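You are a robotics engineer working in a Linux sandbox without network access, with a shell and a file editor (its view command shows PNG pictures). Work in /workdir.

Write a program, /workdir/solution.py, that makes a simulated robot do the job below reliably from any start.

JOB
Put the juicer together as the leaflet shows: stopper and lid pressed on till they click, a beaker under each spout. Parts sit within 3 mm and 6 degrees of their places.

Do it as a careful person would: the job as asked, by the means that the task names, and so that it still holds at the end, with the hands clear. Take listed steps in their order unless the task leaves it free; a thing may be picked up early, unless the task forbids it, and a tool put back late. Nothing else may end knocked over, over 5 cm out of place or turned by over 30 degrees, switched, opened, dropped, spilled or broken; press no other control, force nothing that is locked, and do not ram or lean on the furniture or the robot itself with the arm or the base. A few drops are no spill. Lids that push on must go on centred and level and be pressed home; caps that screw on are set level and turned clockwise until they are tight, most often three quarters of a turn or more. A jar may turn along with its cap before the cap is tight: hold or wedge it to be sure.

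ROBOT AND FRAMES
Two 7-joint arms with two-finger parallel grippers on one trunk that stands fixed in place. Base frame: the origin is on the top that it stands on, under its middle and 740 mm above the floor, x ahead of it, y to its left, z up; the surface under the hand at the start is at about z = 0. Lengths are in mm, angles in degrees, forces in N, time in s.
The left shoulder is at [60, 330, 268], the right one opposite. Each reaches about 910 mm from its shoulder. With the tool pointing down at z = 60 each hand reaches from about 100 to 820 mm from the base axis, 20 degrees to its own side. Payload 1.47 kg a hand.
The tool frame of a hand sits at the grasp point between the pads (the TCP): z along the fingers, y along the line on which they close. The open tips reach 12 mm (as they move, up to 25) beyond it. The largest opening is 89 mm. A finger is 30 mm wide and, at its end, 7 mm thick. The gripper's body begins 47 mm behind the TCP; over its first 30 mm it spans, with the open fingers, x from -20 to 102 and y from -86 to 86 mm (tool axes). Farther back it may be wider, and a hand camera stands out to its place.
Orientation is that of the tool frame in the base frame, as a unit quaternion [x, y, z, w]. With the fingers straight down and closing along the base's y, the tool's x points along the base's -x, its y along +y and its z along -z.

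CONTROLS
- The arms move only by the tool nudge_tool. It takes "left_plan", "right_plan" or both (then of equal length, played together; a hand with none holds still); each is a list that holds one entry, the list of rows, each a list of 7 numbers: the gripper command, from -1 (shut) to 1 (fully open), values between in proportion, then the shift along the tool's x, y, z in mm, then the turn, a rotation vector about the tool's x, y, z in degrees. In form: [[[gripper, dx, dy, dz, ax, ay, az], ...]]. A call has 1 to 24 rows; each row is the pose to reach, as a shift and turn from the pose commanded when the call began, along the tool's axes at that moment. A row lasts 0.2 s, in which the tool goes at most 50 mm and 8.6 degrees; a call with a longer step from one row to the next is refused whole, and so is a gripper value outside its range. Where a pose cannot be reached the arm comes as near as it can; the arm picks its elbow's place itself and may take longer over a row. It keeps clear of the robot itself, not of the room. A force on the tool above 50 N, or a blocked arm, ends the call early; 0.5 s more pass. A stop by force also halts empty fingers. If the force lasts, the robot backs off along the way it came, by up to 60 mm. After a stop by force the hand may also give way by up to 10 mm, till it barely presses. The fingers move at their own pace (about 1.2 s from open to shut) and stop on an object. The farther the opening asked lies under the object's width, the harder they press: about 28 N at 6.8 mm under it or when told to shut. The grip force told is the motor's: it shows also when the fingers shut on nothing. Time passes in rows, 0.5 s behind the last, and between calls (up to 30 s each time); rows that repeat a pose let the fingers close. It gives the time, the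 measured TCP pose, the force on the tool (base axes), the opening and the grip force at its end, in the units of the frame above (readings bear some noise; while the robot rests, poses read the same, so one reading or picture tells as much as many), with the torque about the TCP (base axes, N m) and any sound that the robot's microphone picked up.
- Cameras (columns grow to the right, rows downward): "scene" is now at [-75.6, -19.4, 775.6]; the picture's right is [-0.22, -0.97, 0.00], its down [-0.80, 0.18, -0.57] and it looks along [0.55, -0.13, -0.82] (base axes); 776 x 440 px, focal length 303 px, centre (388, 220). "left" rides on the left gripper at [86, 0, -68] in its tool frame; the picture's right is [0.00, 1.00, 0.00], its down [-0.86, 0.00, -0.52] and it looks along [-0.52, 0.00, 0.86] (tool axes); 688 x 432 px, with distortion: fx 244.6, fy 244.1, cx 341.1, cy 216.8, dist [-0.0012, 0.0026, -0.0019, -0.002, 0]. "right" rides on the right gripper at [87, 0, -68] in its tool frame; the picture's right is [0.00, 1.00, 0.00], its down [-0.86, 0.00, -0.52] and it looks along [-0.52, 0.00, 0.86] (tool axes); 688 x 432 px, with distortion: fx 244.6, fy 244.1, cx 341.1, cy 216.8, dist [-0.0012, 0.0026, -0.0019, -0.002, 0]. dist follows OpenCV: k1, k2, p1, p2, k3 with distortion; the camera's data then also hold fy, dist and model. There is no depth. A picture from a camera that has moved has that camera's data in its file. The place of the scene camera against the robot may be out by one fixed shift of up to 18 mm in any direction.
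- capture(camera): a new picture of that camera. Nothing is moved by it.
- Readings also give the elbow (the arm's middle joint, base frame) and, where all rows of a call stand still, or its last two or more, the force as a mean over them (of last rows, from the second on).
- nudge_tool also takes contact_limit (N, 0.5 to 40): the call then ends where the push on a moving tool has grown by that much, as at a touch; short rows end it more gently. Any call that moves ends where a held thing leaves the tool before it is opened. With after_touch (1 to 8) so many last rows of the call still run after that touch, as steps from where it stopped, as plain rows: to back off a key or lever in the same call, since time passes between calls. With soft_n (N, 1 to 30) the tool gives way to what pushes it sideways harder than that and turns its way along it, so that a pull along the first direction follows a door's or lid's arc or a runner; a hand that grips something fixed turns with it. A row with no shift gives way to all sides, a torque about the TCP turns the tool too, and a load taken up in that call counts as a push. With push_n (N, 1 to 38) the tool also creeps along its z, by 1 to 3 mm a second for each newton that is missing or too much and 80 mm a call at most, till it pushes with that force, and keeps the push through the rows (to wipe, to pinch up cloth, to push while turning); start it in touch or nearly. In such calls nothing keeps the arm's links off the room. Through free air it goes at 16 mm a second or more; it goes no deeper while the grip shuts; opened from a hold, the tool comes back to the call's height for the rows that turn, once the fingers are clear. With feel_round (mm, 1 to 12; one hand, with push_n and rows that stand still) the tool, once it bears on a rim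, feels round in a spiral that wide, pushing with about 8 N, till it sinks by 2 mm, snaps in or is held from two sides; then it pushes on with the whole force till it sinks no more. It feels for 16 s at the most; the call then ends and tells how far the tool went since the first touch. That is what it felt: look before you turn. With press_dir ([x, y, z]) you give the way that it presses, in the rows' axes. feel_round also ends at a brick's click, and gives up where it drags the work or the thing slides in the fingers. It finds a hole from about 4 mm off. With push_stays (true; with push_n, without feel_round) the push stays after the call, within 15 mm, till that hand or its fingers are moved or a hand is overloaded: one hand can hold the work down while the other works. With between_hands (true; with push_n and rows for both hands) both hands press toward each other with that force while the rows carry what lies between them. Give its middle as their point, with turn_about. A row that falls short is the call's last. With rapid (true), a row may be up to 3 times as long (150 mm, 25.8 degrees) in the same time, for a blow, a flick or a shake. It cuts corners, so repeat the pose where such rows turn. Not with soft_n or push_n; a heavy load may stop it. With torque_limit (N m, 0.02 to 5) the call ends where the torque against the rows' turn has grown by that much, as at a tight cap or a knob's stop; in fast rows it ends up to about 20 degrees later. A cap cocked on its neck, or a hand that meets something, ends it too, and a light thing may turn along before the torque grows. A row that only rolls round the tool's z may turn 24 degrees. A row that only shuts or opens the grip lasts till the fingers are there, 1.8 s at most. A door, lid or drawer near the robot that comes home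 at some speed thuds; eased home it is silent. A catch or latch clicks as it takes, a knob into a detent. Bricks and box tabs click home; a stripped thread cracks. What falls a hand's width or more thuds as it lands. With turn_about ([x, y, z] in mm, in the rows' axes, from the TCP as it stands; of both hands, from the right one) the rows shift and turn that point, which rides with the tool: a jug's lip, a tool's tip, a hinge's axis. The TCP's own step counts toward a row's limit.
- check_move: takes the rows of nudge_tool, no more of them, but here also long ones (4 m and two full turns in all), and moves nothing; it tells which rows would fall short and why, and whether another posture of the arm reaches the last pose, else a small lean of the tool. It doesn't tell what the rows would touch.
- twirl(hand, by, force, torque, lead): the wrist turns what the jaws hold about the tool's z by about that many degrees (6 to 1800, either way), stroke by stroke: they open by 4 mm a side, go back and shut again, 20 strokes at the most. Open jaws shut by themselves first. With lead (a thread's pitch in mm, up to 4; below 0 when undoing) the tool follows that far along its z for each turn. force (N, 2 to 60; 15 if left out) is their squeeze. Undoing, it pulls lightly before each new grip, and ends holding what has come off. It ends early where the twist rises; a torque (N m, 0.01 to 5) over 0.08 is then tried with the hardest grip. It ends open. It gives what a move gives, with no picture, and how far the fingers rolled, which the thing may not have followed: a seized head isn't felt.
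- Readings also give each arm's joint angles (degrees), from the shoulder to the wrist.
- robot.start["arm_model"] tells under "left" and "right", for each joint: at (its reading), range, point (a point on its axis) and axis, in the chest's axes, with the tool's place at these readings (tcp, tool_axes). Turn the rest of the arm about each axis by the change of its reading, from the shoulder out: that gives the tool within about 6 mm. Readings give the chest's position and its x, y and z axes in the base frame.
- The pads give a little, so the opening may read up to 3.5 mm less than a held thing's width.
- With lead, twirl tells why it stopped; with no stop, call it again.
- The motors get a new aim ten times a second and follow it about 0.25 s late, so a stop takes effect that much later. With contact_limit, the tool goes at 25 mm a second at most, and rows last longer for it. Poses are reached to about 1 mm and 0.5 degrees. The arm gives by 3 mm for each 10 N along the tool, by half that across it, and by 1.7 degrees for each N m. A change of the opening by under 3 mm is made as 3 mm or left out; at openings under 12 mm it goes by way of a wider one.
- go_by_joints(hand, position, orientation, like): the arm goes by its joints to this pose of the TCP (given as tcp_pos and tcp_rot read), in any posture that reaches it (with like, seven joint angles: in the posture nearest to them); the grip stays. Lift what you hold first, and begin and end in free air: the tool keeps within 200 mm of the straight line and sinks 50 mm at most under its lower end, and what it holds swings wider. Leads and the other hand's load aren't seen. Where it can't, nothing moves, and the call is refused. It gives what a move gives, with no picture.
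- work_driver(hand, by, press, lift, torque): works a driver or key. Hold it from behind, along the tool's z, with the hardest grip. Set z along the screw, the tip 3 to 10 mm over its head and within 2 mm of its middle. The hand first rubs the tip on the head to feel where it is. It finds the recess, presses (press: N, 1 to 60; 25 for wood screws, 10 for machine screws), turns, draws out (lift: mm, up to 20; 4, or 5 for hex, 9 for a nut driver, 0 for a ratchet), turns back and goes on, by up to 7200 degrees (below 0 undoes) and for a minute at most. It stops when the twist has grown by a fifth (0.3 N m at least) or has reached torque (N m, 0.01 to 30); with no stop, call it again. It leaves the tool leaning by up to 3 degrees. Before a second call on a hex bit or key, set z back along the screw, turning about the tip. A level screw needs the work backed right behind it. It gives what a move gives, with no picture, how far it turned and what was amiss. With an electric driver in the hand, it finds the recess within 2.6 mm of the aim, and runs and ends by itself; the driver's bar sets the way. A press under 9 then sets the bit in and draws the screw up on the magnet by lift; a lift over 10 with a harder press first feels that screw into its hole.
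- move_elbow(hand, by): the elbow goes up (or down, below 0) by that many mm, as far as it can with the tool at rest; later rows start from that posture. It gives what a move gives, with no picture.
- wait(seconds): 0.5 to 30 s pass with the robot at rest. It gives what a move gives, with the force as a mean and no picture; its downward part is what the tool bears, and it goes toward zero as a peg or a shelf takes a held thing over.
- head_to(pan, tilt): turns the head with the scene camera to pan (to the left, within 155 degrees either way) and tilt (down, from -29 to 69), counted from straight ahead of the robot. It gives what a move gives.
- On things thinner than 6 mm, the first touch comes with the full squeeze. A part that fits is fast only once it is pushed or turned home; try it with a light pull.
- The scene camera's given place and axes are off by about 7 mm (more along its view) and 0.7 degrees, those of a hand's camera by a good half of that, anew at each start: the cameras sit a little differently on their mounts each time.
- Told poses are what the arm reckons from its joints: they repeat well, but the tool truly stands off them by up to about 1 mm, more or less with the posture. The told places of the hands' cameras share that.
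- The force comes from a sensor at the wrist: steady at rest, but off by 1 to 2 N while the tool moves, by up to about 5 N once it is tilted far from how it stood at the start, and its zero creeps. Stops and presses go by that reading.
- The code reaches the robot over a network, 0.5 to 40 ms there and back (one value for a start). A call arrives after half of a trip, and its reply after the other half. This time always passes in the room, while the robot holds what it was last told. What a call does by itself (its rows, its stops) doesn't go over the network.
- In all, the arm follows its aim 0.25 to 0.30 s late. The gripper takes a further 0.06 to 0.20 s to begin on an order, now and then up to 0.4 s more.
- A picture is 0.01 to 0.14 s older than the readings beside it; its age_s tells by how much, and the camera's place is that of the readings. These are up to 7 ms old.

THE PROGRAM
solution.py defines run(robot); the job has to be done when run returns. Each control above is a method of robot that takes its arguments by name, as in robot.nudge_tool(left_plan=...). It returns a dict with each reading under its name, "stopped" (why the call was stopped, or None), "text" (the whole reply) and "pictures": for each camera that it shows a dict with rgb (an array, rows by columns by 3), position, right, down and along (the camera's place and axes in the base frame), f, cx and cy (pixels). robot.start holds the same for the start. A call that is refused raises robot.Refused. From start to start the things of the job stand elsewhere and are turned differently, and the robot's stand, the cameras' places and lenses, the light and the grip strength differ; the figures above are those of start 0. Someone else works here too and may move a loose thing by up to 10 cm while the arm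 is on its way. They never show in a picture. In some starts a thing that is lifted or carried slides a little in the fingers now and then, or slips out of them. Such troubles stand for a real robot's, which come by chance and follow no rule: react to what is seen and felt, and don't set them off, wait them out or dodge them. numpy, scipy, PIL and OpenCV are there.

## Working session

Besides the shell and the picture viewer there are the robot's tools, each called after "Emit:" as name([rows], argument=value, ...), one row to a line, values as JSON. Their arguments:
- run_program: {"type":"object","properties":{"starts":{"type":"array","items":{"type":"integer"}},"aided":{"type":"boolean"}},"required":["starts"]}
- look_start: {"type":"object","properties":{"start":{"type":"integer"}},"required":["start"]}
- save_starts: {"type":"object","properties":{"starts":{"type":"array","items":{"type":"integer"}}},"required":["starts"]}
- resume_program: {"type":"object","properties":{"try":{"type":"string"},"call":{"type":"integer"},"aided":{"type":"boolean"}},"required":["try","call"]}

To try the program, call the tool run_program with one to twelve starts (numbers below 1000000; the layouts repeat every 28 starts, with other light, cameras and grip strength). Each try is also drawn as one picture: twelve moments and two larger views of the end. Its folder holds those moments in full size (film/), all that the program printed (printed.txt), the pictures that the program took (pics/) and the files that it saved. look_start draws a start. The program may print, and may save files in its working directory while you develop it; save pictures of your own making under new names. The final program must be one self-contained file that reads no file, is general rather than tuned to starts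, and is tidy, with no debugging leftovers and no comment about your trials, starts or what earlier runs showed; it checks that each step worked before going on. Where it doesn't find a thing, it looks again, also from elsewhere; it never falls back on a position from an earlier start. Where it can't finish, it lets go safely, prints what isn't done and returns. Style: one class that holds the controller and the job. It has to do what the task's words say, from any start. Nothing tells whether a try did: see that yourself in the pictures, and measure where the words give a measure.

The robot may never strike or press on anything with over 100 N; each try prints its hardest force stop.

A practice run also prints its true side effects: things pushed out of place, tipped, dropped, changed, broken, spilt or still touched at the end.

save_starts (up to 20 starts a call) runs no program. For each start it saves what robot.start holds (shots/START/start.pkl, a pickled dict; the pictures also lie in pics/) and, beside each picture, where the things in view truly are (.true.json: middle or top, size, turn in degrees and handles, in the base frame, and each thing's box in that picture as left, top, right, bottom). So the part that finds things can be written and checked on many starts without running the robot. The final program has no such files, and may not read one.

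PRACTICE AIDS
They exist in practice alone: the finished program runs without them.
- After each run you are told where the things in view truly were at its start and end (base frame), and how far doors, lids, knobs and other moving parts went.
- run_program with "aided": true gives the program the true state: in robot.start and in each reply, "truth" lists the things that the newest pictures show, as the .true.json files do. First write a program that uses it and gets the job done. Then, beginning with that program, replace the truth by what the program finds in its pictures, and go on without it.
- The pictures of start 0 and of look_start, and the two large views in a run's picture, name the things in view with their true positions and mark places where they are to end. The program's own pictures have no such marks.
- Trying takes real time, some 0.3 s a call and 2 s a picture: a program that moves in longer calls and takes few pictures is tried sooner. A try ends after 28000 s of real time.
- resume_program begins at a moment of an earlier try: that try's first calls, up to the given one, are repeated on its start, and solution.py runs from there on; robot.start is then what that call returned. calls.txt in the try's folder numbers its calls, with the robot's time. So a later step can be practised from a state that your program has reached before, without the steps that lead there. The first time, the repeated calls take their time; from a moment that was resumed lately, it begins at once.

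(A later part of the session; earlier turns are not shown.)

```bash
cd /workdir && sed -n 520,1080p solution.py
```

```text
    x, y = np.clip(local[..., 0] / depth, -2, 2), np.clip(local[..., 1] / depth, -2, 2)
    k1, k2, p1, p2 = picture.dist[:4]
    r = x * x + y * y
    gain = 1 + k1 * r + k2 * r * r
    return np.stack([x * gain + 2 * p1 * x * y + p2 * (r + 2 * x * x),
                     y * gain + 2 * p2 * x * y + p1 * (r + 2 * y * y)], -1) * picture.focal + picture.centre


def sample(image, pixels, how=cv2.INTER_LINEAR):
    """Values of an image at a 1-D or 2-D array of pixels; zero outside. Bytes count from zero to one."""
    grid = np.asarray(pixels, np.float32)
    if grid.size == 0:
        return np.zeros(grid.shape[:-1] + image.shape[2:], np.float32)
    values = cv2.remap(image, grid if grid.ndim == 3 else grid[None], None, how)
    values = values / np.float32(255) if image.dtype == np.uint8 else values
    return values if grid.ndim == 3 else values[0]


def edge_field(image, floor):
    """Per pixel cos and sin of twice the edge normal's angle, near length one wherever an edge is."""
    gx, gy = (cv2.Sobel(image, cv2.CV_32F, *d, scale=1 / 8) for d in ((1, 0), (0, 1)))
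    xx, yy, xy = (gx * gx).sum(2), (gy * gy).sum(2), (gx * gy).sum(2)
    return np.dstack([xx - yy, 2 * xy]) / (xx + yy + floor ** 2)[..., None]


def table_colour(pictures):
    """The table's colour as a camera gives it: that of most of the ground ahead of the robot."""
    ground = np.mgrid[120:460:10, -700:400:10, 0:1].reshape(3, -1).T
    pixels = []
    for picture in pictures:
        where = project(picture, camera_of(picture), ground)
        pixels.append(sample(picture.image, where[sample(picture.free, where) > 0.9]))
    pixels = np.vstack(pixels) + 8
    tint = np.log(pixels[:, ::2] / pixels[:, 1:2])
    alike = norm(tint - np.median(tint, 0)) < 0.04
    return np.percentile(pixels[alike], 65, axis=0) - 8


def colour_maps(image, table):
    """How much each pixel looks like each of the COLOURS, judged against the table's own colour."""
    r, g, b = np.moveaxis(np.log((image + 8) / (table + 8)), 2, 0).astype(np.float32)
    glare = np.float32(9) * (image[..., 0] > 249)          # where red is cut off, it may be anything higher
    measures = (g, g), (r - g + glare, r - g), (b - g, b - g)
    return {name: np.min([np.uint8(255 * np.clip(0.5 + np.minimum(most - low, high - least) / soft, 0, 1))
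                          for (most, least), (low, high), soft in zip(measures, limits, (0.2, 0.04, 0.04))], 0)
            for name, limits in COLOURS.items()}


def develop(shot, hand, tool, gap, mount):
    """A picture with all that is needed to measure in it."""
    told = pose(shot['position'])
    told[:3, :3] = Rotation.from_matrix(np.array([shot['right'], shot['down'], shot['along']]).T).as_matrix()
    image = cv2.GaussianBlur(np.asarray(shot['rgb'], np.float32), (0, 0), 0.7)
    picture = Record(hand=hand, tool=tool, told=told, mount=mount, jitter=body(pose(), JITTER), image=image,
                     field=edge_field(image, 2.5), focal=np.array([shot['f'], shot.get('fy', shot['f'])]),
                     centre=np.array([shot['cx'], shot['cy']]), dist=shot.get('dist', [0] * 4))
    picture.fingers = np.add(finger_boxes(gap), [-1.5, 1.5] * 3)
    picture.frame = np.zeros(image.shape[:2], np.uint8)
    picture.frame[3:-18, 3:-3] = 255
    picture.free = picture.frame.copy()
    for box in picture.fingers:
        pixels = project(picture, camera_of(picture), carry(tool, corners(box)))
        cv2.fillConvexPoly(picture.free, cv2.convexHull(pixels.astype(np.int32)), 0)
    return picture


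def camera_of(picture):
    return picture.told @ picture.mount.pose @ picture.jitter.pose


# ---------------------------------------------------------------- outlines

def body(frame, spread, kind=None):
    """Something whose pose is measured."""
    thing = Record(kind=kind, pose=frame, grip=GRIPS.get(kind), riders=[], edges=None,
                   moved=False, pressed=False, clicked=False, corrections=0)
    believe(thing, frame, spread)
    return thing


def without(things, *some):
    return [thing for thing in things if not any(thing is other for other in some)]


def put(thing, frame):
    """Moves a thing in thought, with all that rides on it."""
    for rider in thing.riders:
        rider.pose = frame @ inverse(thing.pose) @ rider.pose
    thing.pose = frame.copy()


def believe(thing, frame, spread, about=np.eye(4)):
    """Sets where a thing is thought to be, and how far off that may be in a frame of its own."""
    axes, origin = about[:3, :3].T, about[:3, 3]
    change = np.block([[axes, axes @ np.radians(np.cross(np.eye(3), origin)).T], [0 * axes, axes]])
    put(thing, frame)
    thing.prior = thing.pose
    thing.certainty = change.T @ np.diag(np.array(spread, float) ** -2) @ change
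    if thing.kind in GRIPS and thing.kind not in PERIOD:
        thing.certainty[5, 5] += 100


def stand(thing, frame, spread):
    """The same, with the doubt given in the base's axes about the thing's middle."""
    believe(thing, frame, spread, level_axes(frame, middle(thing.kind, frame)))


def outline(kind, eye):
    """Points, tangents and lengths along all edges of a part that an eye might see, in the part's frame."""
    shape = SHAPES[kind]
    pieces = []
    for x, y, radius, z in shape.rings:
        points = circle(radius, z, x, y, int(np.clip(radius * 1.2, 20, 72)))
        pieces.append((points, (np.roll(points, 1, 0) - np.roll(points, -1, 0)) / 2))
    lines = list(shape.lines)
    for x, y, r0, z0, r1, z1 in shape.walls:
        if abs(z1 - z0) > 9:
            facing = (r0 + (r1 - r0) * (eye[2] - z0) / (z1 - z0)) / np.hypot(eye[0] - x, eye[1] - y)
            for side in (-1, 1) if abs(facing) < 1 else ():
                angle = np.arctan2(eye[1] - y, eye[0] - x) + side * np.arccos(facing)
                lines.append([(x + r * np.cos(angle), y + r * np.sin(angle), z) for r, z in ((r0, z0), (r1, z1))])
    for start, end in np.array(lines, float).reshape(-1, 2, 3):
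        count = int(np.clip(norm(end - start) / 4, 2, 12))
        step = (end - start) / count
        pieces.append((start + np.outer(np.arange(count) + 0.5, step), np.tile(step, (count, 1))))
    return tuple(np.vstack(column) for column in zip(*pieces))


def behind_boxes(boxes, points, eye):
    """Whether any of some boxes stands between points and an eye."""
    boxes, ray = np.reshape(boxes, (-1, 1, 6)), eye - points + 1e-9
    near, far = np.sort([(boxes[..., i::2] - points) / ray for i in (0, 1)], 0)
    return (far.min(2) > np.maximum(near.max(2), 0)).any(0)


def hidden(kind, points, eye):
    """Whether a part stands between points and an eye, all in the part's frame."""
    shape = SHAPES[kind]
    ray = (eye - points) / norm(eye - points)[:, None]
    start = points + 1.5 * ray
    x, y, r0, z0, r1, z1 = np.reshape(shape.walls, (-1, 6)).T[:, :, None]
    slope = (r1 - r0) / np.where(z1 == z0, 1e-3, z1 - z0)
    px, py = start[:, 0] - x, start[:, 1] - y
    radius, growth = r0 + slope * (start[:, 2] - z0), slope * ray[:, 2]
    a = ray[:, 0] ** 2 + ray[:, 1] ** 2 - growth ** 2
    b = px * ray[:, 0] + py * ray[:, 1] - radius * growth
    blocked = behind_boxes(shape.boxes, start, eye)
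    with np.errstate(all='ignore'):
        root = np.sqrt(b * b - a * (px * px + py * py - radius ** 2))
        for reach in ((root - b) / a, (-root - b) / a):
            share = (start[:, 2] + reach * ray[:, 2] - z0) / np.where(z1 == z0, 1e-3, z1 - z0)
            blocked |= ((reach > 0) & (share >= 0) & (share <= 1)).any(0)
    return blocked


def screened(points, eye, things):
    """Whether any of some things stands between points and an eye."""
    blocked, centre = np.zeros(len(points), bool), points.sum(0) / max(len(points), 1)
    for thing in things:
        if not blocked.all() and norm(np.cross(thing.pose[:3, 3] - eye, centre - eye)) < 300 * norm(centre - eye):
            back = inverse(thing.pose)
            blocked[~blocked] = hidden(thing.kind, carry(back, points[~blocked]), carry(back, eye[None])[0])
    return blocked


def in_sight(picture, thing, points, others):
    """Which points of a thing show in a picture."""
    if thing.kind == 'fingers':
        return np.ones(len(points), bool)
    camera = camera_of(picture)
    world = carry(thing.pose, points)
    eye, back = camera[:3, 3], inverse(picture.tool)
    seen = sample(picture.frame, project(picture, camera, world)) > 0.9
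    seen &= ~behind_boxes(picture.fingers, carry(back, world), carry(back, eye[None])[0])
    seen[seen] = ~screened(world[seen], eye, [thing] + without(others, thing))
    return seen


def edges_in_sight(picture, thing, others):
    """The edge pieces of a thing and its riders that show in a picture, in the thing's frame."""
    if thing.edges:
        return thing.edges
    pieces = []
    for member in [thing] + thing.riders:
        points, steps = outline(member.kind, (inverse(member.pose) @ camera_of(picture))[:3, 3])
        seen, place = in_sight(picture, member, points, others), inverse(thing.pose) @ member.pose
        pieces.append((carry(place, points[seen]), steps[seen] @ place[:3, :3].T))
    return tuple(np.vstack(column) for column in zip(*pieces))


def trace(picture, frame, points, steps):
    """Pixels, normals and pixel lengths of edge pieces for one pose or several."""
    camera = camera_of(picture)
    pixels = project(picture, camera, carry(frame, points))
    along = project(picture, camera, carry(frame, points + 0.1 * steps)) - pixels
    length = norm(along) + 1e-9
    return pixels, along[..., ::-1] * [-1, 1] / length[..., None], 10 * length


def aligned(picture, pixels, normals):
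    """From -1 to 1: whether the picture has an edge across these normals."""
    field = sample(picture.field, pixels)
    return field[..., 0] * (2 * normals[..., 0] ** 2 - 1) + field[..., 1] * 2 * normals.prod(-1)


def agreement(picture, thing, others, frames):
    """How well a thing's edges and colours would fit a picture at each of several poses near its own.

    The fit runs up to one. With it comes the length of edge, in pixels, that it is judged by.
    """
    points, steps = edges_in_sight(picture, thing, others)
    if len(points) < 8:
        return np.zeros(len(frames)), 0
    pixels, normals, length = trace(picture, frames, points, steps)
    length = np.minimum(length.mean(0), 6)
    edges = aligned(picture, pixels, normals) @ length / length.sum()
    colours = [np.ones((len(frames), 1))]
    if thing.kind in SOLIDS and not thing.riders and carry(thing.pose, part_points(thing.kind))[:, 2].min() < 4:
        for name, spots in SHAPES[thing.kind].flanks if has_fallen(thing) else SHAPES[thing.kind].spots:
            spots = carry(frames, spots[in_sight(picture, thing, spots, others)])
            colours.append(sample(picture.colours[name], project(picture, camera_of(picture), spots)))
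    return edges * (0.4 + 0.6 * np.hstack(colours).mean(1)), length.sum()


def fits(pictures, thing, others, frames):
    """The same for several pictures; those that show much of the thing count most."""
    total, weights = np.zeros(len(frames)), 1e-6
    for picture in pictures:
        fit, weight = agreement(picture, thing, others, frames)
        total, weights = total + fit * weight ** 2, weights + weight ** 2
    return total / weights, np.sqrt(weights)


def fit_of(pictures, thing, others):
    return fits(pictures, thing, others, thing.pose[None])[0][0]


def silhouette_fit(pictures, thing, others):
    """The share that a small part's silhouette and the patch of its colour have in common, in some pictures."""
    common, either, centre = 0, 1e-9, middle(thing.kind, thing.pose)
    for picture in pictures:
        camera = camera_of(picture)
        eye, far = camera[:3, 3], norm(centre - camera[:3, 3])
        points = centre + np.mgrid[-28:28:40j, -28:28:40j].reshape(2, -1).T @ camera[:3, :2].T
        before, behind = (points + (points - eye) * depth / far for depth in (-15, 25))
        pixels = project(picture, camera, points)
        seen = sample(picture.free, pixels) * ~screened(before, eye, without(others, thing)) / far ** 2
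        shown = screened(behind, eye, [thing]), sample(picture.colours[MARKS[thing.kind][2]], pixels)
        common, either = common + seen @ np.min(shown, 0), either + seen @ np.max(shown, 0)
    return common / either


def judge(pictures, thing, others):
    """The fit by which the ways that a part may stand or lie are compared. The stopper is too small for its edges."""
    fit = fit_of(pictures, thing, others)
    return 0.3 * fit + 1.75 * (silhouette_fit(pictures, thing, others) - 0.5) if thing.kind == 'stopper' else fit


def best_shift(pictures, thing, others, roam):
    """The thing's pose, shifted level by up to some mm to where it fits pictures best; the fit; its weight."""
    frames = upright(*np.mgrid[-roam:roam:11j, -roam:roam:11j].reshape(2, -1)) @ thing.pose
    fit, weight = fits(pictures, thing, others, frames)
    return frames[fit.argmax()], fit.max(), weight


def turn_fits(picture, thing, others):
    """Turns of a thing about its axis, all round, and how much speaks for each: what is hidden does not."""
    yaws, others = np.arange(0, PERIOD[thing.kind], 2.5), without(others, thing)
    frames, tint = thing.pose @ upright(yaw=yaws), []
    fit, length = zip(*(agreement(picture, body(some[3], STANDING, thing.kind), others, some)
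                        for some in in_lots(frames, 6)))
    for name, spots in SHAPES[thing.kind].spots:
        pixels = project(picture, camera_of(picture), carry(frames, spots))
        tint.append(((sample(picture.colours[name], pixels) - 0.5) * sample(picture.free, pixels)).mean(1))
    return yaws, (np.hstack(fit) - 0.15) * np.repeat(length, 6) + 0.5 * np.mean(length) * np.mean(tint, 0)


def match(picture, thing, others, reach):
    """Pairs the thing's edges with the picture's, within some pixels."""
    points, steps = edges_in_sight(picture, thing, others)
    pixels, normals, length = trace(picture, thing.pose, points, steps)
    offsets = np.arange(-reach - 1, reach + 1.1, 0.25)
    values = sample(picture.image, pixels[:, None] + normals[:, None] * offsets[:, None], cv2.INTER_CUBIC)
    slope, offsets = norm(values[:, 4:] - values[:, :-4]), offsets[3:-3]
    before, here, after = slope[:, :-2], slope[:, 1:-1], slope[:, 2:]
    merit = (here >= before) * (here > after) * (here > 3) * here / (here + 12) * np.exp(-(offsets / reach) ** 2)
    best = np.arange(len(points)), merit.argmax(1)
    bend = np.minimum(before[best] - 2 * here[best] + after[best], -1e-6)
    offset = offsets[best[1]] + np.clip(0.125 * (before[best] - after[best]) / bend, -0.25, 0.25)
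    found = pixels + normals * offset[:, None]
    weight = (merit[best] > 0) * np.maximum(aligned(picture, found, normals), 0) ** 2 * np.minimum(length / 6, 1)
    keep = weight > 0.02
    return points[keep], found[keep], normals[keep], weight[keep]


def edges_as_seen(picture, thing, others, reach):
    """A thing's edge pieces, each moved to where a picture shows it. They hold as long as it is seen from there."""
< truncated 67 characters >reach)
    camera = inverse(thing.pose) @ camera_of(picture)
    scale = carry(inverse(camera), points)[:, 2:] / picture.focal
    shifts, steps = found - project(picture, camera, points), 6 * weight[:, None] * normals[:, ::-1] * (1, -1)
    return points + (shifts * scale) @ camera[:3, :2].T, (steps * scale) @ camera[:3, :2].T


def levers(frame, points, pulls):
    """How residuals change with a small shift and turn of their points about a frame."""
    return np.hstack([pulls @ frame[:3, :3], np.radians(np.cross(points - frame[:3, 3], pulls) @ frame[:3, :3])])


def adjust(pairs, reach, cameras):
    """Moves things, and if asked the cameras too, till matched edges meet. Gives what is then sure of each."""
    moving = [thing for _, thing, _ in pairs]
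    if cameras:
        moving += [picture.mount for picture, _, _ in pairs] + [picture.jitter for picture, _, _ in pairs]
    moving = list({id(thing): thing for thing in moving}.values())
    slot = {id(thing): np.arange(6) + 6 * i for i, thing in enumerate(moving)}
    for _ in range(3):
        normal = linalg.block_diag(*[thing.certainty for thing in moving])
        push = -normal @ np.concatenate([twist(inverse(thing.prior) @ thing.pose) for thing in moving])
        for picture, thing, (points, found, normals, weight) in pairs:
            camera, world = camera_of(picture), carry(thing.pose, points)
            error = ((project(picture, camera, world) - found) * normals).sum(1)
            local = (world - camera[:3, 3]) @ camera[:3, :3]
            pulls = normals * picture.focal / local[:, 2:]
            pulls = np.c_[pulls, -(pulls * local[:, :2]).sum(1) / local[:, 2]] @ camera[:3, :3].T
            rows, index = levers(thing.pose, world, pulls), slot[id(thing)]
            if cameras:
                rows = np.hstack([rows, np.tile(-levers(camera, world, pulls), 2)])
                index = np.r_[index, slot[id(picture.mount)], slot[id(picture.jitter)]]
            weighted = rows.T * weight / (1 + (3 * error / reach) ** 2)
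            normal[np.ix_(index, index)] += weighted @ rows
            push[index] -= weighted @ error
        doubt = inverse(normal)
        for thing, step in zip(moving, (doubt @ push).reshape(-1, 2, 3)):
            put(thing, thing.pose @ pose(*step))
    return {key: inverse(doubt[np.ix_(index, index)]) for key, index in slot.items()}


def refine(sightings, others=(), reaches=(3, 2, 1.5), cameras=False):
    """Fits things to pictures, given as (picture, thing). What is learnt about the cameras is kept."""
    for reach in reaches:
        pairs = [(picture, thing, match(picture, thing, others, reach)) for picture, thing in sightings]
        certainty = adjust(pairs, reach, cameras)
    for picture, _ in sightings if cameras else ():
        picture.mount.prior, picture.mount.certainty = picture.mount.pose, certainty[id(picture.mount)]


def hunt(pictures, thing, others, frame, spread, about, count=800):
    """Finds a thing that may be well off a pose, by trying many poses round and between the best. Gives the fit."""
    random, moves = np.random.default_rng(0), np.zeros((1, 6))
    put(thing, frame)
    for scale in (1.3, 0.5, 0.25, 0.12, 0.06, 0.03):
        first, second = moves[random.integers(len(moves), size=(2, count))]
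        tried = first + (second - first) * random.normal(0, 0.7, (count, 1))
        moves = np.vstack([moves, tried + random.normal(0, scale, (count, 6)) * spread])
        frames = frame @ about @ pose(moves[:, :3], moves[:, 3:]) @ inverse(about)
        order = np.argsort(-fits(pictures, thing, others, frames)[0] + 0.004 * ((moves / spread) ** 2).sum(1))
        moves = moves[order[:30]]
        put(thing, frames[order[0]])
    believe(thing, thing.pose, np.multiply(spread, 0.5), about)
    refine([(picture, thing) for picture in pictures], others, (2, 1.5))
    return fit_of(pictures, thing, others)


def turn_by_tab(pictures, thing):
    """Turns a lid till its red tab is where pictures show it."""
    if thing.kind == 'lid':
        frames = thing.pose @ upright(y=-14) @ upright(yaw=np.arange(-12, 12.1, 0.2)) @ upright(y=14)
        tab = carry(frames, np.mgrid[-4.5:4.5:7j, 68:74:3j, 22:23].reshape(3, -1).T)
        red = np.mean([sample(picture.colours['red'], project(picture, camera_of(picture), tab)).mean(1)
                       for picture in pictures], 0)
        if red.max() > 0.5 / len(pictures):
            put(thing, frames[int(np.median(np.flatnonzero(red > 0.9 * red.max())))])
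            thing.prior = thing.pose


def set_true(pictures):
    """Finds how a camera sits on its hand from the open fingers in its pictures."""
    still = Record(**vars(pictures[0]))
    still.image = np.median([picture.image for picture in pictures], 0).astype(np.float32)
    still.field, still.jitter = edge_field(still.image, 6), body(pose(), [0.001] * 6)
    fingers = body(still.tool, FINGERS, 'fingers')
    shifts = pose(np.mgrid[-12:12:25j, -12:12:25j, -16:16:17j].reshape(3, -1).T)
    fit, _ = agreement(still, fingers, [], still.told @ inverse(shifts) @ inverse(still.told) @ still.tool)
    still.mount.pose = shifts[fit.argmax()]
    refine([(still, fingers)], reaches=(4, 3, 2), cameras=True)


# ---------------------------------------------------------------- finding parts

def mark_map(picture, kind, xs, ys):
    """On a level grid: how much a picture shows the mark of a part, and what that counts for."""
    height, radius, colour, spot = MARKS[kind]
    step, camera = xs[1] - xs[0], camera_of(picture)
    grid = np.stack(np.broadcast_arrays(xs[:, None], ys, float(height)), -1)
    pixels = project(picture, camera, grid)
    free = sample(picture.free, pixels)
    field = edge_field(sample(picture.image, pixels), 2.5) * free[..., None]
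    span = int(radius / step) + 4
    across, along = np.mgrid[-span:span + 1, -span:span + 1] * step
    angle = 2 * np.arctan2(across, along)

    def round_about(values, ring, factor=1):
        kernel = np.exp(-((np.hypot(across, along) - ring) / step) ** 2)
        return cv2.filter2D(values, -1, kernel * factor / kernel.sum(), borderType=cv2.BORDER_CONSTANT)

    seen = round_about(free, radius)
    edges = round_about(field[..., 0], radius, np.cos(angle)) + round_about(field[..., 1], radius, np.sin(angle))
    tint = round_about(sample(picture.colours[colour], pixels) * free, spot) / np.maximum(round_about(free, spot), 0.5)
    nearness = np.minimum(400 / norm(grid - camera[:3, 3]), 1.3)
    return np.maximum(edges, 0) / np.maximum(seen, 0.5) * tint, np.maximum(2 * seen - 1, 0) * nearness ** 4


def spot(pictures, kind, area, count):
    """The likeliest places of a part in an area (x from, to, y from, to)."""
    xs, ys = np.arange(area[0], area[1], 2.0), np.arange(area[2], area[3], 2.0)
    total, weight = np.zeros((2, len(xs), len(ys)))
    for picture in pictures:
        near = abs(ys - picture.told[1, 3]) < 560
        if near.sum() > 20:
            score, counts = mark_map(picture, kind, xs, ys[near])
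            total[:, near] += counts * cv2.GaussianBlur(cv2.dilate(score, np.ones((3, 3))), (0, 0), 1)
            weight[:, near] += counts
    score = total / (weight + 0.25)
    peaks = np.argwhere((score == ndimage.maximum_filter(score, 15)) & (score > max(0.03, 0.25 * score.max())))
    return [(xs[i], ys[j]) for i, j in sorted(peaks, key=lambda peak: -score[tuple(peak)])[:count]]


def size_up(pictures, kind, x, y, others):
    """A part stood at a place and turned to fit the best pictures of it, with its fit and those sightings."""
    thing = body(upright(x, y), STANDING, kind)
    near = [picture for picture in pictures if norm(picture.told[:3, 3] - [x, y, 0]) < 720]
    tried = [(picture, *best_shift([picture], thing, others, 7)) for picture in near]
    tried = [(picture, body(frame, STANDING, kind), weight) for picture, frame, _, weight in tried if weight > 25]
    tried.sort(key=lambda entry: -entry[2])
    yaw, thing.fit, thing.views = 0, 0, []
    if kind in PERIOD and tried:
        yaws, fit = np.mean([turn_fits(picture, view, others) for picture, view, _ in tried[:4]], 0)
        yaw = yaws[fit.argmax()]
    total = 1e-6
    for picture, view, _ in tried:
        view.pose = view.prior @ upright(yaw=yaw)
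        view.pose, fit, weight = best_shift([picture], view, others, 3)
        thing.views.append((picture, view, fit))
        thing.fit, total = thing.fit + fit * weight ** 2, total + weight ** 2
    thing.fit /= total
    believe(thing, upright(x, y, 0, yaw), STANDING)
    return thing


def settle(things, others, cameras):
    """Fits newly spotted things to all the pictures in which they showed well, and judges each anew."""
    good = [(picture, thing, view) for thing in things for picture, view, fit in thing.views if fit >= 0.6 * thing.fit]
    if good:
        pairs = [(picture, thing, match(picture, view, without(others, thing), 2)) for picture, thing, view in good]
        adjust(pairs, 15, cameras)
        adjust(pairs, 4, cameras)
        refine([(picture, thing) for picture, thing, _ in good], others, (2, 1.5), cameras)
    for thing in things:
        thing.fit = judge([picture for picture, _, _ in thing.views], thing, others)


def size_up_holder(pictures, place, others):
    pictures = [picture for picture in pictures if norm(picture.told[:2, 3] - place) < 600]
    thing = body(upright(*place), STANDING, 'holder')
    thing.fit = hunt(pictures, thing, others, thing.pose, (6, 6, 0.01, 0.01, 0.01, 25), pose(), 300)
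    return thing


def sheet_fit(pictures, frames, inset):
    """For leaflets standing at some poses: how much whiter it is some mm inside their edges than outside."""
    rims = [np.vstack([streak((0, step - 210, step), (0, 210 - step, step), 12)]
                      + [streak((0, side * (210 - step), 20), (0, side * (210 - step), 280), 8) for side in (-1, 1)])
            for step in (inset, -inset)]
    rims = [carry(frames.reshape(-1, 4, 4) @ LEANING, rim) for rim in rims]
    total, seen = 0, 1
    for picture in pictures:
        inner, outer = (project(picture, camera_of(picture), rim) for rim in rims)
        free, white = sample(picture.free, inner) * sample(picture.free, outer), picture.colours['white']
        total, seen = total + (free * (sample(white, inner) - sample(white, outer))).sum(1), seen + free.sum(1)
    return (total / seen).reshape(frames.shape[:-2])


def find_leaflets(pictures):
    """The sheets that lean at the back of the table."""
    frames, leaflets = upright(*np.mgrid[400:620:8, -800:800:8]), []
    fit = sheet_fit(pictures, frames, 8)
    for frame in frames[1:][((fit == ndimage.maximum_filter(fit, 60)) & (fit > 0.25))[1:]]:
        for inset in (5, 3, 2):
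            near = frame @ upright(*inset * np.mgrid[-2:2:9j, -2:2:9j, 0:1, -0.6:0.6:7j].reshape(4, -1))
            frame = near[sheet_fit(pictures, near, inset).argmax()]
        leaflets.append(body(frame @ LEANING, KNOWN, 'leaflet'))
    return leaflets


def strays(pictures, kind, heights, things):
    """Places where the map has bare table but all pictures show something of a part's size, the likeliest first."""
    radius, colour = MARKS[kind][1:3]
    ground = np.moveaxis(np.mgrid[tuple(slice(axis.start, axis.stop, 5) for axis in GROUND)], 0, -1)
    views, covered, tinted = 0, 0, 0
    for picture in pictures:
        camera = camera_of(picture)
        pixels = project(picture, camera, np.dstack([ground, np.full(ground.shape[:2], min(radius, 30))]))
        seen = (sample(picture.free, pixels) > 0.9) & (norm(ground - camera[:2, 3]) < 1.6 * camera[2, 3])
        views, covered = views + seen, covered + seen * (1 - sample(picture.colours['table'], pixels))
        tinted = tinted + seen * sample(picture.colours[colour], pixels)
    bare = np.kron((heights == 0) & ~footprints(things, 3), np.ones((2, 2))) * (views >= 2)
    filled = bare * np.clip(3 * covered / np.maximum(views, 1) - 2, 0, 1)
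    inner, outer, tint = (ndimage.gaussian_filter(values, radius / share) for values, share in (
        (filled, 8), (filled, 4), (filled * tinted / np.maximum(views, 1), 8)))
    score = (inner - outer) * (0.4 + tint)
    peaks = np.argwhere((score == ndimage.maximum_filter(score, 9)) & (score > max(0.01, 0.2 * score.max())))
    return [ground[tuple(peak)] for peak in sorted(peaks, key=lambda peak: -score[tuple(peak)])]


def credit(pictures, thing, others):
    """The fit of a part that has fallen, which counts less where the pictures show little of it."""
    _, weight = fits(pictures, thing, others, thing.pose[None])
    return judge(pictures, thing, others) * min(weight / MARKS[thing.kind][1] / 4.5, 1)


def size_up_lying(pictures, kind, place, others):
    """A round part laid at a place in the way that fits the pictures best."""
    tried, radius = [], MARKS[kind][1]
    for rest in lying_poses(kind):
        for yaw in range(0, 360 if tilt_of(rest) < 170 else 1, 8):
            thing = body(upright(*place, 0, yaw) @ rest, STANDING, kind)
            thing.pose, fit, weight = best_shift(pictures, thing, others, min(radius / 1.5, 15))
            thing.fit = fit * min(weight / radius / 4.5, 1)
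            tried.append(thing)
    tried = sorted(tried, key=lambda thing: -thing.fit)[:6]
    for thing in tried:
        about = level_axes(thing.pose, middle(kind, thing.pose))
        hunt(pictures, thing, others, thing.pose, np.multiply(STANDING, 0.4), about, 150)
        thing.fit = credit(pictures, thing, others)
    return max(tried, key=lambda thing: thing.fit)


def size_up_leaning(pictures, kind, place, others):
    """The same for the bowl or the lid, whose cup touches the table at any slant. The search begins in a blur."""
    blurred = [Record(**vars(picture)) for picture in pictures]
    for picture in blurred:
        picture.field = edge_field(cv2.GaussianBlur(picture.image, (0, 0), 2), 1.5)
    tried, centre, cup = [], upright(z=29), np.vstack([circle(60, 0), circle(60, 56)])
    for tilt in range(11, 180, 12):
        for yaw in np.arange(0, 360, 12 / np.sin(np.radians(tilt))):
            frame = upright(*place, 0, yaw) @ pose(turn=(tilt, 0, 0)) @ inverse(centre)
            thing = body(raised(frame, -carry(frame, cup)[:, 2].min()), STANDING, kind)
            thing.pose, fit, weight = best_shift(blurred, thing, others, 42)
            thing.fit = fit * min(weight / 270, 1)
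            tried.append(thing)
    tried = sorted(tried, key=lambda thing: -thing.fit)[:10]
    for thing in tried:
        hunt(blurred, thing, others, thing.pose, np.full(6, 4.5), centre, 150)
        yaws, fit = np.mean([turn_fits(picture, thing, others) for picture in pictures], 0)
        hunt(pictures, thing, others, thing.pose @ upright(yaw=yaws[fit.argmax()]), np.full(6, 3), centre, 200)
        thing.fit = credit(pictures, thing, others)
    return max(tried, key=lambda thing: thing.fit)


def footprints(things, margin):
```

```bash
cd /workdir && sed -n 1080,1620p solution.py
```

```text
def footprints(things, margin):
    """The cells of the map that things stand on, or nearly."""
    ground = np.moveaxis(np.mgrid[GROUND], 0, -1)
    points = np.stack([np.dstack([ground, np.full(ground.shape[:2], z)]) for z in (5, 25, 55)])
    return np.any([ndimage.binary_fill_holes(distance(points, thing.kind, thing.pose).min(0) < margin)
                   for thing in things], 0)


def carve(heights, picture):
    """Lowers a map of how high things may stand to where a camera saw the bare table past them."""
    grid, camera = np.moveaxis(np.mgrid[GROUND], 0, -1), camera_of(picture)
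    bare = cv2.erode(cv2.medianBlur(picture.colours['table'], 3) & picture.free, np.ones((3, 3)))
    for z in range(0, CLUTTER_TOP, 10):
        near = norm(grid - camera[:2, 3]) < 1.6 * (camera[2, 3] - z)
        pixels = project(picture, camera, np.dstack([grid, np.full(heights.shape, z)]))
        heights[near & (heights > z) & (sample(bare, pixels) > 0.5)] = z


def clutter_room(heights):
    """The distance from the clutter on a map, on a grid of 10 mm; below zero inside."""
    tops = ndimage.grey_dilation(ndimage.median_filter(heights, 3), 3)
    free = np.arange(0, 400, 10) > np.where(tops > 0, np.minimum(tops + 20, CLUTTER_TOP), -1)[..., None]
    inside = np.maximum(ndimage.distance_transform_edt(~free) - 1, 0)
    return (10 * (ndimage.distance_transform_edt(free) - inside)).astype(np.float32)

# ---------------------------------------------------------------- the job

def tightness(room, least, ample):
    """A cost for little room."""
    return 10 * np.maximum(1 - room / ample, 0) ** 2 + UNFIT * (room < least)


def apart(one, other):
    """The level distance between the middles of two things."""
    return norm((middle(one.kind, one.pose) - middle(other.kind, other.pose))[:2])


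def overlap(one, other):
    """Whether two things on the table are too near each other for both to be there."""
    return apart(one, other) < 0.8 * (MARKS[one.kind][1] + MARKS[other.kind][1])


def stands_free(thing, others):
    """Whether a thing that was spotted stands in none of some others. The stopper may stand in its holder."""
    points = carry(thing.pose, part_points(thing.kind))
    return not any(distance(points, other.kind, other.pose).min() < -8
                   or (other.kind in GRIPS and on_table(other.kind, other.pose) and overlap(thing, other))
                   for other in others if other.kind != 'holder')


def period(part):
    """The steps in which a part may be turned about its axis when it is set down; any for a cage that fell."""
    return PERIOD.get(part.kind, 15) if is_keyed(part.kind) or part.grip is GRIPS[part.kind] else 15


def doubt(part):
    return STANDING if on_table(part.kind, part.pose) else SEATED


def seat(goal):
    return goal.support.pose @ pose(goal.offset)


def parting(goal):
    """Where a part is when the fingers let it go at a goal."""
    return raised(seat(goal), goal.drop)


def table_goal(frame, drop=0):
    """A stop on the table, on the way to a part's place."""
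    return Record(support=body(frame, KNOWN), offset=(0, 0, 0), rise=PICK_RISE, drop=drop, final=False)


def assembled(base, before):
    """The juicer on a base at some pose, as it will stand before a kind of part is put in."""
    built = {'base': body(base, KNOWN, 'base')}
    for kind, support, offset, _ in STEPS[:[step[0] for step in STEPS].index(before)]:
        built[kind] = body(built[support].pose @ pose(offset), KNOWN, kind)
    return list(built.values())


def choose(candidates, wanted, least):
    """The best fitting candidates that are wanted and do not stand in one another."""
    chosen = []
    for thing in sorted(candidates, key=lambda thing: -thing.fit):
        if (thing.fit > least and [other.kind for other in chosen].count(thing.kind) < wanted.count(thing.kind)
                and not any(overlap(thing, other) for other in chosen)):
            chosen.append(thing)
    return chosen


def best_grasp(part, taking, setting):
    """The least cost of taking a part and setting it down with one grasp, and which hand and grasp that is."""
    setting = setting.reshape(len(HANDS), -1, len(HEADINGS))
    setting = np.min([np.roll(setting, turn // 15, -1) for turn in range(0, 360, period(part))], 0)
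    cost = taking + setting.reshape(taking.shape)
    side, index = np.unravel_index(cost.argmin(), cost.shape)
    return Record(cost=cost.min(), hand=list(HANDS)[side], grip=part.grip, index=index)


class JuicerJob:
    """Drives the robot and keeps what is known about the parts. A step that fails raises RuntimeError."""

    def __init__(self, robot):
        self.robot = robot
        self.failures = RuntimeError, ValueError, robot.Refused
        self.reading = robot.start
        self.arms = {hand: read_arm(robot.start, hand) for hand in HANDS}
        self.aim = {hand: self.tool(hand) for hand in HANDS}
        self.opening = dict.fromkeys(HANDS, WIDE)
        self.hand = 'right'                     # the hand that moved last
        self.parked = set()
        self.trail = []                         # poses by which that hand came into a tight place
        self.barred = {hand: [] for hand in HANDS}      # poses at which something has gone wrong
        self.mounts = {hand: body(pose(), MOUNT) for hand in HANDS}
        self.table = {}                         # the table's colour in each camera
        self.tours = 0
        self.fixtures = [body(upright(), KNOWN, 'post')]
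        self.fixtures += [body(arm.foot, KNOWN, 'column') for arm in self.arms.values()]
        self.heights = None                     # how high things may stand on the table
        self.room = None                        # the distance from all of them that are no parts
        self.walls = np.full(2, np.inf)         # the x of the wall ahead and the y of that to the left
        self.leaflets = []
        self.base = None
        self.loose = []                         # parts that are not yet in their places
        self.placed = {}                        # those that are, by their step
        self.part = self.goal = None            # what is being worked on
        self.held = None
        self.slack = 0                          # by how much the usual distances are cut, where nothing else will do
        self.origins = {}                       # where a thing stood before it was first pushed
        self.handled = False                    # whether a part was moved since this was last cleared

    # ------------------------------------------------------------ readings and plain moves

    def call(self, control, **arguments):
        self.reading = getattr(self.robot, control)(**arguments)
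        sound = str(self.reading.get('heard'))
        if self.part and self.part.kind in SNAP_TRAVEL and ('snap' in sound or 'click' in sound):
            self.part.clicked = True
        return self.reading

    def tool(self, hand):
        return pose(self.reading[hand + '_tcp_pos'],
                    Rotation.from_quat(self.reading[hand + '_tcp_rot']).as_rotvec(degrees=True))

    def joints(self, hand):
        return np.array(self.reading[hand + '_joint angles'], float)

    def gap(self, hand):
        return self.reading[hand + '_finger_gap']

    def force(self, hand):
        return np.array(self.reading[hand + '_contact_force'])

    def nudge(self, hand, moves, **limits):
        rows = [[2 * self.opening[hand] / WIDE - 1, *map(float, move)] for move in moves]
        return self.call('nudge_tool', **{hand + '_plan': [rows]}, **limits)

    def grip(self, hand, opening):
        if opening != self.opening[hand]:
            self.opening[hand] = opening
            self.nudge(hand, np.zeros((1, 6)))

    def glide(self, hand, target, step=25, touch=None):
        """Goes straight to a pose, in rows of some mm. Gives False if a touch or anything else kept it from there."""
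        while True:
            move = twist(inverse(self.aim[hand]) @ target)
            count = int(np.ceil(max(norm(move[:3]) / step, norm(move[3:]) / 5, 1)))
            moves = np.outer(np.arange(1, min(count, 24) + 1) / count, move)
            if self.nudge(hand, moves, **({'contact_limit': touch} if touch else {}))['stopped']:
                self.aim[hand] = self.tool(hand)
                return False
            self.aim[hand] = self.aim[hand] @ pose(moves[-1, :3], moves[-1, 3:])
            if norm((self.tool(hand) - self.aim[hand])[:2, 3]) > 4 and norm(self.force(hand)) < 5:
                self.aim[hand] = self.tool(hand)
                return False
            if count <= 24:
                return True

    def feel_along(self, hand, targets, step=5, touch=6):
        """Goes through some poses till something is touched, and remembers the way back."""
        for target in targets:
            self.trail.append(self.aim[hand])
            if not self.glide(hand, target, step, touch):
                return False
        return True

    def back_out(self):
        while self.trail:
            self.glide(self.hand, self.trail.pop(), 12)

    def leave(self, hand, tool, way):
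        """Goes from a grip to where the hand hovers. Gives whether it got there."""
        self.trail.clear()
        return all(self.glide(hand, pose(way[i]) @ tool, *pace) for i, *pace in ((1, 6), (3, 5, 12), (5, 25)))

    def swing(self, hand, target, joints):
        """Goes to a pose by the joints."""
        self.call('go_by_joints', hand=hand, position=target[:3, 3].tolist(), like=joints.tolist(),
                  orientation=Rotation.from_matrix(target[:3, :3]).as_quat().tolist())
        self.aim[hand] = target
        if self.reading['stopped'] or norm(self.tool(hand)[:3, 3] - target[:3, 3]) > 5:
            self.aim[hand] = self.tool(hand)
            raise RuntimeError(f'the {hand} arm did not get there: {self.reading["stopped"]}')

    # ------------------------------------------------------------ room and routes

    def things(self):
        """All that stands about and is known by its shape."""
        things = [self.base, *self.placed.values(), *self.loose, *self.leaflets]
        return without(things, None, self.held and self.held.part)

    def holders(self):
        return [thing for thing in self.loose if thing.kind == 'holder']

    def clutter_distance(self, points):
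        if self.room is None:
            return points[..., 2] - CLUTTER_TOP + 50
        cells = (points - [GROUND[0].start, GROUND[1].start, 0]) / 10
        return ndimage.map_coordinates(self.room, np.moveaxis(cells, -1, 0), order=1, mode='nearest')

    def wall_distance(self, points):
        return np.minimum(self.walls[0] - points[..., 0], self.walls[1] - points[..., 1])

    def clearances(self, points, radii, things, ample):
        """For each of several clouds of points or spheres: how far it keeps from each of the things near by."""
        far = ample + np.max(radii)
        low, high = points.min((0, 1)) - far, points.max((0, 1)) + far
        for thing in things:
            outside = carry(thing.pose, part_points(thing.kind))
            if (low < outside.max(0)).all() and (outside.min(0) < high).all():
                yield (distance(points, thing.kind, thing.pose, far) - radii).min(1)

    def crowding(self, points, radii, things, least, ample):
        """A cost for how near each comes to things and clutter."""
        return (2 * tightness((self.clutter_distance(points) - radii).min(1), -8, 32)
                + sum(tightness(room, least, ample) for room in self.clearances(points, radii, things, ample)))

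    def hemming(self, hand, points, radii):
        """The same for the table, the walls and the robot itself, from which the arm keeps its own distances."""
        own, other, far = self.arms[hand], self.arms[OTHER[hand]], 75 + np.max(radii)
        rooms = [points[..., 2] - 2, self.wall_distance(points) - 4, norm(points - own.points[1]) - 106]
        rooms += [distance(points, kind, frame, far) - kept
                  for kind, frame, kept in (('post', pose(), 6), ('column', own.foot, 8), ('column', other.foot, 20))]
        low, high = points.min((0, 1)) - far, points.max((0, 1)) + far
        rooms += [norm(points - centre) - radius - 50 for centre, radius in zip(other.waiting, LINK_RADII)
                  if (low - radius < centre).all() and (centre < high + radius).all()]
        return tightness((np.min(rooms, 0) - radii).min(1), 0, 20)

    def rate(self, hand, paths, shell, things, margin=0):
        """The cost of each of several short paths of the tool, with points that ride on it."""
        arm, count, ends = self.arms[hand], len(paths), paths[:, [0, -1]]
        joints, miss = solve(arm, ends.reshape(-1, 4, 4))
        cost = strain(arm, joints, miss).reshape(count, 2).sum(1)
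        joints = joints.reshape(count, 2, 7)
        cost += UNFIT * (abs(joints[:, 0] - joints[:, 1]).max(1) > 70)
        for tool in self.barred[hand]:
            unlike = abs((ends - tool) * (60, 60, 60, 1)).max((2, 3)).min(1)
            cost += 15 * (unlike < 25) + 4 * (unlike < 125)
        fit = cost < UNFIT
        if fit.any():
            spheres, radii = link_spheres(arm, joints[fit].reshape(-1, 7)), LINK_RADII + margin
            cost[fit] += (self.crowding(spheres[:, SWINGING], radii[SWINGING], things, 6, 30)
                          + self.hemming(hand, spheres[:, LOWER_ARM], radii[LOWER_ARM])).reshape(-1, 2).max(1)
        for some in in_lots(np.flatnonzero(cost < UNFIT), 24):
            points = carry(paths[some], shell).reshape(len(some), -1, 3)
            cost[some] += self.crowding(points, margin, things, 1, 12)
            cost[some] += self.hemming(hand, points + (0, 0, margin), margin)
        return cost

    def either_hand(self, paths, shell, things, margin=0):
        """The same for both hands; the one at work is preferred."""
        return np.array([self.rate(hand, paths, shell, things, margin) + 3 * (hand != self.hand) for hand in HANDS])

    def leg(self, hand, start, end, shell):
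        """A stretch that is straight in the joints: its postures and poses, the room at each, and its cost."""
        arm, length = self.arms[hand], norm((end - start) * JOINT_LEVERS)
        joints = np.linspace(start, end, int(length / 12) + 2)
        tools, spheres, rooms = forward(arm, joints)[0], link_spheres(arm, joints), []
        for points, radii in ((carry(tools, shell), 0), (spheres[:, SWINGING], LINK_RADII[SWINGING])):
            bounds = np.minimum(self.clutter_distance(points) + 12, self.wall_distance(points))
            rooms += [(bounds - radii).min(1), (points[..., 2] - radii).min(1) / 2.5,
                      *self.clearances(points, radii, self.things(), 60)]
        hemming = sum(np.minimum(self.hemming(hand, *cloud), 30)
                      for cloud in ((carry(tools, shell), 0), (spheres[:, LOWER_ARM], LINK_RADII[LOWER_ARM])))
        blocked = any(room.min() < min(3, room[0] - 1, room[-1] - 1) for room in rooms)
        room = np.min(rooms, 0)
        cost = (tightness(room, -np.inf, 60) + hemming + 0.3).mean() * length / 100
        return Record(joints=joints, tools=tools, room=room, cost=np.inf if blocked else cost)

    def plan_route(self, hand, target):
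        """The legs of a roomy way to a pose: up and away from the start, across, and in to the target."""
        arm, shell = self.arms[hand], hand_points(self.gap(hand), spacing=25)
        if self.held and self.held.hand == hand:
            shell = np.vstack([shell, carry(self.held.place, part_points(self.held.part.kind))])
        start, (end,) = self.joints(hand), solve(arm, target[None])[0]
        outs = [self.leg(hand, start, via, shell) for via in [start, *postures_round(arm, self.tool(hand))]]
        ins = [self.leg(hand, via, end, shell) for via in [end, *postures_round(arm, target)]]

        def promise(pair):
            first, last = pair
            return (first.cost + last.cost + 0.003 * norm((last.joints[0] - first.joints[-1]) * JOINT_LEVERS)
                    + tightness(np.array([first.room[-1], last.room[0]]), 3, 60).sum())

        best, least = None, np.inf
        for number, (first, last) in enumerate(sorted(product(outs, ins), key=promise)):
            if first.cost + last.cost < least - 1 and (number < 25 or not best):
                across = self.leg(hand, first.joints[-1], last.joints[0], shell)
                cost = first.cost + across.cost + last.cost + 20 * (min(first.room[-1], last.room[0]) < ROOMY)
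                if cost < least:
                    best, least = (first, across, last), cost
        if not best:
            raise RuntimeError(f'the {hand} hand has no free way there')
        legs = [leg for leg in best if leg is best[1] or np.ptp(leg.joints, axis=0).any()]
        legs[-1].tools[-1] = target
        return legs

    def follow(self, hand, leg):
        """Goes along a leg: by the joints if it is roomy and the arm agrees, else feeling its way."""
        last, done = len(leg.joints) - 1, 0
        if leg.room.min() > ROOMY:
            with suppress(self.robot.Refused):
                for stop in np.linspace(0, last, int(np.ptp(leg.joints[:, 0]) // 65) + 2).astype(int)[1:]:
                    self.swing(hand, leg.tools[stop], leg.joints[stop])
                    done = stop
        for tool in leg.tools[last:done:-4][::-1]:
            self.glide(hand, tool, 5, touch=8)
            if self.reading['stopped'] or norm(self.tool(hand)[:3, 3] - tool[:3, 3]) > 12:
                raise RuntimeError(f'the {hand} hand is held up on its way')

    def route(self, hand, target):
        """Takes a hand through free air to a pose."""
        self.hand = hand
        self.parked.discard(hand)
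        self.trail.clear()
        self.barred[hand].append(target)
        for leg in self.plan_route(hand, target):
            self.follow(hand, leg)
        self.barred[hand].pop()

    def park(self, hand):
        if hand not in self.parked:
            self.route(hand, self.arms[hand].parking)
            self.parked.add(hand)

    def travel(self, hand, target, opening):
        """Takes a hand to a pose and an opening, with the other arm out of the way."""
        self.park(OTHER[hand])
        self.grip(hand, min(opening, self.opening[hand]))
        self.route(hand, target)
        self.grip(hand, opening)

    # ------------------------------------------------------------ looking

    def look(self, hand):
        reply = self.robot.capture(camera=hand)
        picture = develop(reply['pictures'][hand], hand, self.tool(hand), self.gap(hand), self.mounts[hand])
        if hand in self.table:
            picture.colours = colour_maps(picture.image, self.table[hand])
        return picture

    def view(self, hand, tool):
        """A picture from a pose, in a list; none if the hand cannot get there."""
        try:
            self.travel(hand, tool, WIDE)
        except RuntimeError as trouble:
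            print(f'A view is left out: {trouble}')
            return []
        return [self.look(hand)]

    def tour(self):
        """Pictures of the whole table from both hands, each time from other places."""
        pictures, shift = [], self.tours % 3
        self.tours += 1
        for hand, side in HANDS.items():
            own = []
            for x, y, heading in SURVEY:
                own += self.view(hand, tool_pose((x - 40 * shift, side * (y - 45 * shift), 400), side * heading))
            if hand not in self.table:
                set_true(own)
                self.table[hand] = table_colour(own)
                for picture in own:
                    picture.colours = colour_maps(picture.image, self.table[hand])
            pictures += own
        return pictures

    def survey(self):
        """Finds all parts that are still wanted, trues the cameras on them and maps what else stands about."""
        pictures = self.tour()
        wanted = [step[0] for step in STEPS if step not in self.placed] + ['base'] * (not self.placed)
        fixed = [self.base, *self.placed.values()] if self.placed else []
        candidates = [size_up(pictures, kind, x, y, fixed) for kind in dict.fromkeys(wanted)
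                      for x, y in spot(pictures, kind, (-60, 740, -1150, 800), 2 + 2 * wanted.count(kind))]
        candidates = [thing for thing in candidates if stands_free(thing, fixed + self.fixtures)]
        clear = choose(candidates, wanted, 0.55)
        settle(clear, clear + fixed, True)
        for thing in without(candidates, *clear):
            settle([thing], fixed, False)
        clear = choose(candidates, wanted, 0.55)
        for kind in dict.fromkeys(wanted):
            if [thing.kind for thing in clear].count(kind) < wanted.count(kind):
                candidates += self.fallen(pictures, kind, clear + fixed)
        found = choose(candidates, wanted, 0.38)
        for thing in found:
            thing.views = []
        self.loose = [thing for thing in found if thing.kind != 'base']
        self.base = next((thing for thing in found + fixed if thing.kind == 'base'), None)
        self.leaflets = find_leaflets(pictures)
        if self.base:
            self.loose += self.holder_near(pictures)
        self.map_clutter(pictures)

    def holder_near(self, pictures):
        """The stopper's holder, in a list, if it stands near the place of a beaker."""
        candidates = [size_up_holder(pictures, place, self.things()) for x, y in beaker_places(self.base.pose)[:, :2, 3]
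                      for place in spot(pictures, 'holder', (x - 140, x + 140, y - 140, y + 140), 3)
                      if all(distance(np.array([(*place, 8)]), thing.kind, thing.pose) > 8 for thing in self.things())]
        return choose(candidates, ['holder'], 0.6)

    def map_clutter(self, pictures):
        self.heights = np.full(np.mgrid[GROUND].shape[1:], float(CLUTTER_TOP))
        for picture in pictures:
            carve(self.heights, picture)
        self.walls = [np.mgrid[GROUND[axis]][(self.heights == 0).sum(1 - axis) >= 10].max(initial=least) + 5
                      for axis, least in enumerate((500, 850))]
        self.heights[footprints(self.things() + self.fixtures, 20)] = 0
        self.room = clutter_room(self.heights)

    def views_of(self, thing, count):
        """Pictures of where a thing is thought to be, from well above it and from headings far apart."""
        centre, headings = middle(thing.kind, thing.pose), np.tile(HEADINGS, 2)
        heights = np.repeat([max(centre[2] + 150, 250), 360], len(HEADINGS))
        views = upright(*centre[:2], heights) @ tool_pose((0, 0, 0), headings) @ upright(x=50)
        cost = self.either_hand(views[:, None], hand_points(WIDE), self.things()) + heights / 40
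        points, others = carry(thing.pose, part_points(thing.kind)), without(self.things(), thing)
        for number, eye in enumerate(carry(views, CAMERA)[:, 0]):
            cost[:, number] += 30 * np.mean(screened(points, eye, others))
        pictures = []
        while len(pictures) < count and cost.min() < UNFIT:
            side, best = np.unravel_index(cost.argmin(), cost.shape)
            cost += 30 * np.maximum(1 - abs(wrap(headings - headings[best])) / 120, 0)
            cost[1 - side] += 5
            pictures += self.view(list(HANDS)[side], views[best])
        return pictures

    def track(self, picture, thing, spread, roam):
        """Fits a thing anew within some mm of where it was. Gives whether it is there; None if it cannot be seen."""
        before, others = thing.pose, self.things() + ([self.held.part] if self.held else [])
        stand(thing, before, spread)
        put(thing, best_shift([picture], thing, others, roam)[0])
        turn_by_tab([picture], thing)
        if thing.kind == 'cage' and not has_fallen(thing):
            yaws, fit = turn_fits(picture, thing, others)
            stand(thing, thing.pose @ upright(yaw=wrap(yaws[fit.argmax()], 180)), spread)
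        refine([(picture, thing)], others)
        (fit,), weight = agreement(picture, thing, others, thing.pose[None])
        alone = thing is not self.base and on_table(thing.kind, before)
        if fit < (0.3 if alone else SHOWS) or weight < (90 if thing is self.base else 30):
            put(thing, before)
            return None if weight < (300 if thing is self.base else 30) else False
        return True

    def see_juicer(self, picture):
        """Measures the juicer as a whole, which may have been moved. Gives whether it shows."""
        base, before = self.base, self.base.pose
        seen = self.track(picture, base, REFOUND if base.moved else SURVEYED, 3)
        if seen is False:
            seen = hunt([picture], base, self.things(), before, MOVED, pose()) > SHOWS + 0.1
            if seen:
                base.moved = True
            else:
                put(base, before)
        return seen

    def learn_held(self, part, hand, place, pinch):
        """Measures a part that was just gripped, and keeps how it looks in the fingers."""
        picture, others, seen = self.look(hand), without(self.things(), part), body(pose(), GRIPPED, part.kind)
        believe(seen, picture.tool @ place, GRIPPED, pinch)
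        turn_by_tab([picture], seen)
        blur = 1.5 if part.kind == 'pusher' else 1      # its edges are rounded
        refine([(picture, seen)], others, (3 * blur, 2 * blur, 1.5 * blur))
        seen.edges = edges_as_seen(picture, seen, others, 2.5 * blur)
        self.held = Record(part=part, hand=hand, place=inverse(picture.tool) @ seen.pose, pinch=pinch, seen=seen,
                           dangles=False)

    def see_held(self, picture):
        """Measures how the held part sits in the fingers, which may have changed."""
        held, seen, expected = self.held, self.held.seen, picture.tool @ self.held.place
        believe(seen, expected, GRIPPED, held.pinch)
        refine([(picture, seen)])
        best, ((best_fit,), weight) = seen.pose, agreement(picture, seen, [], seen.pose[None])
        for spread in (SLID, SWUNG):
            if best_fit < 0.7:
                fit = hunt([picture], seen, [], expected, spread, held.pinch)
                if fit > best_fit + 0.06:
                    best, best_fit = seen.pose, fit
        held.dangles = best_fit < 0.35 and weight > 400
        if held.dangles:
            raise RuntimeError(f'the {held.part.kind} has slid far in the fingers')
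        put(held.part, best)
        held.place = inverse(picture.tool) @ best

    def fallen(self, pictures, kind, others, hints=()):
        """Candidates for a part that has fallen over, at some places or wherever one may be, or askew on its seat."""
        candidates = []
        if self.heights is not None and kind in FALLEN_GRIPS:
            places = [place for place in strays(pictures, kind, self.heights, others + self.fixtures)
                      if self.wall_distance(place) > MARKS[kind][1]]
            for place in [*hints, *places[:4]]:
                near = sorted(pictures, key=lambda picture: norm(picture.told[:2, 3] - place))[:4]
                candidates.append((size_up_leaning if is_keyed(kind) else size_up_lying)(near, kind, place, others))
            candidates = [thing for thing in candidates if stands_free(thing, others + self.fixtures)]
        if self.part and self.part.kind == kind and not on_table(kind, seat(self.goal)):
            frame = seat(self.goal)
            frame = frame @ upright(yaw=(yaw_of(self.part.pose) - yaw_of(frame)) * (not is_keyed(kind)))
            thing = body(frame, SEATED, kind)
            hunt(pictures, thing, others, frame, ASKEW, level_axes(frame, middle(kind, frame)))
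            thing.fit = credit(pictures, thing, others)
            if middle(kind, thing.pose)[2] > middle(kind, frame)[2] - 3:
                candidates.append(thing)
        return candidates

    def recognise(self, pictures, part, least):
        """Looks for a part round where it was, standing or fallen. Gives whether it shows."""
        (x, y, _), others = middle(part.kind, part.pose), without(self.things(), part)
        candidates = [size_up(pictures, part.kind, *place, others)
                      for place in [(x, y), *spot(pictures, part.kind, (x - 250, x + 250, y - 250, y + 250), 4)]]
        candidates = [thing for thing in candidates if stands_free(thing, others + self.fixtures)]
        for thing in candidates:
            settle([thing], others, False)
        hints = [thing.pose[:2, 3] for thing in choose(candidates, [part.kind], 0.3)]
        if hints or len(pictures) > 1:
            candidates += self.fallen(pictures, part.kind, others, hints)
        found = choose(candidates, [part.kind], least)
        if found:
            put(part, found[0].pose)
        return bool(found)

    def find_again(self, part, picture=None):
        """Finds a part that is not where it was: in the picture at hand, from above, or on the whole table."""
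        if not (picture and self.recognise([picture], part, 0.55)):
```

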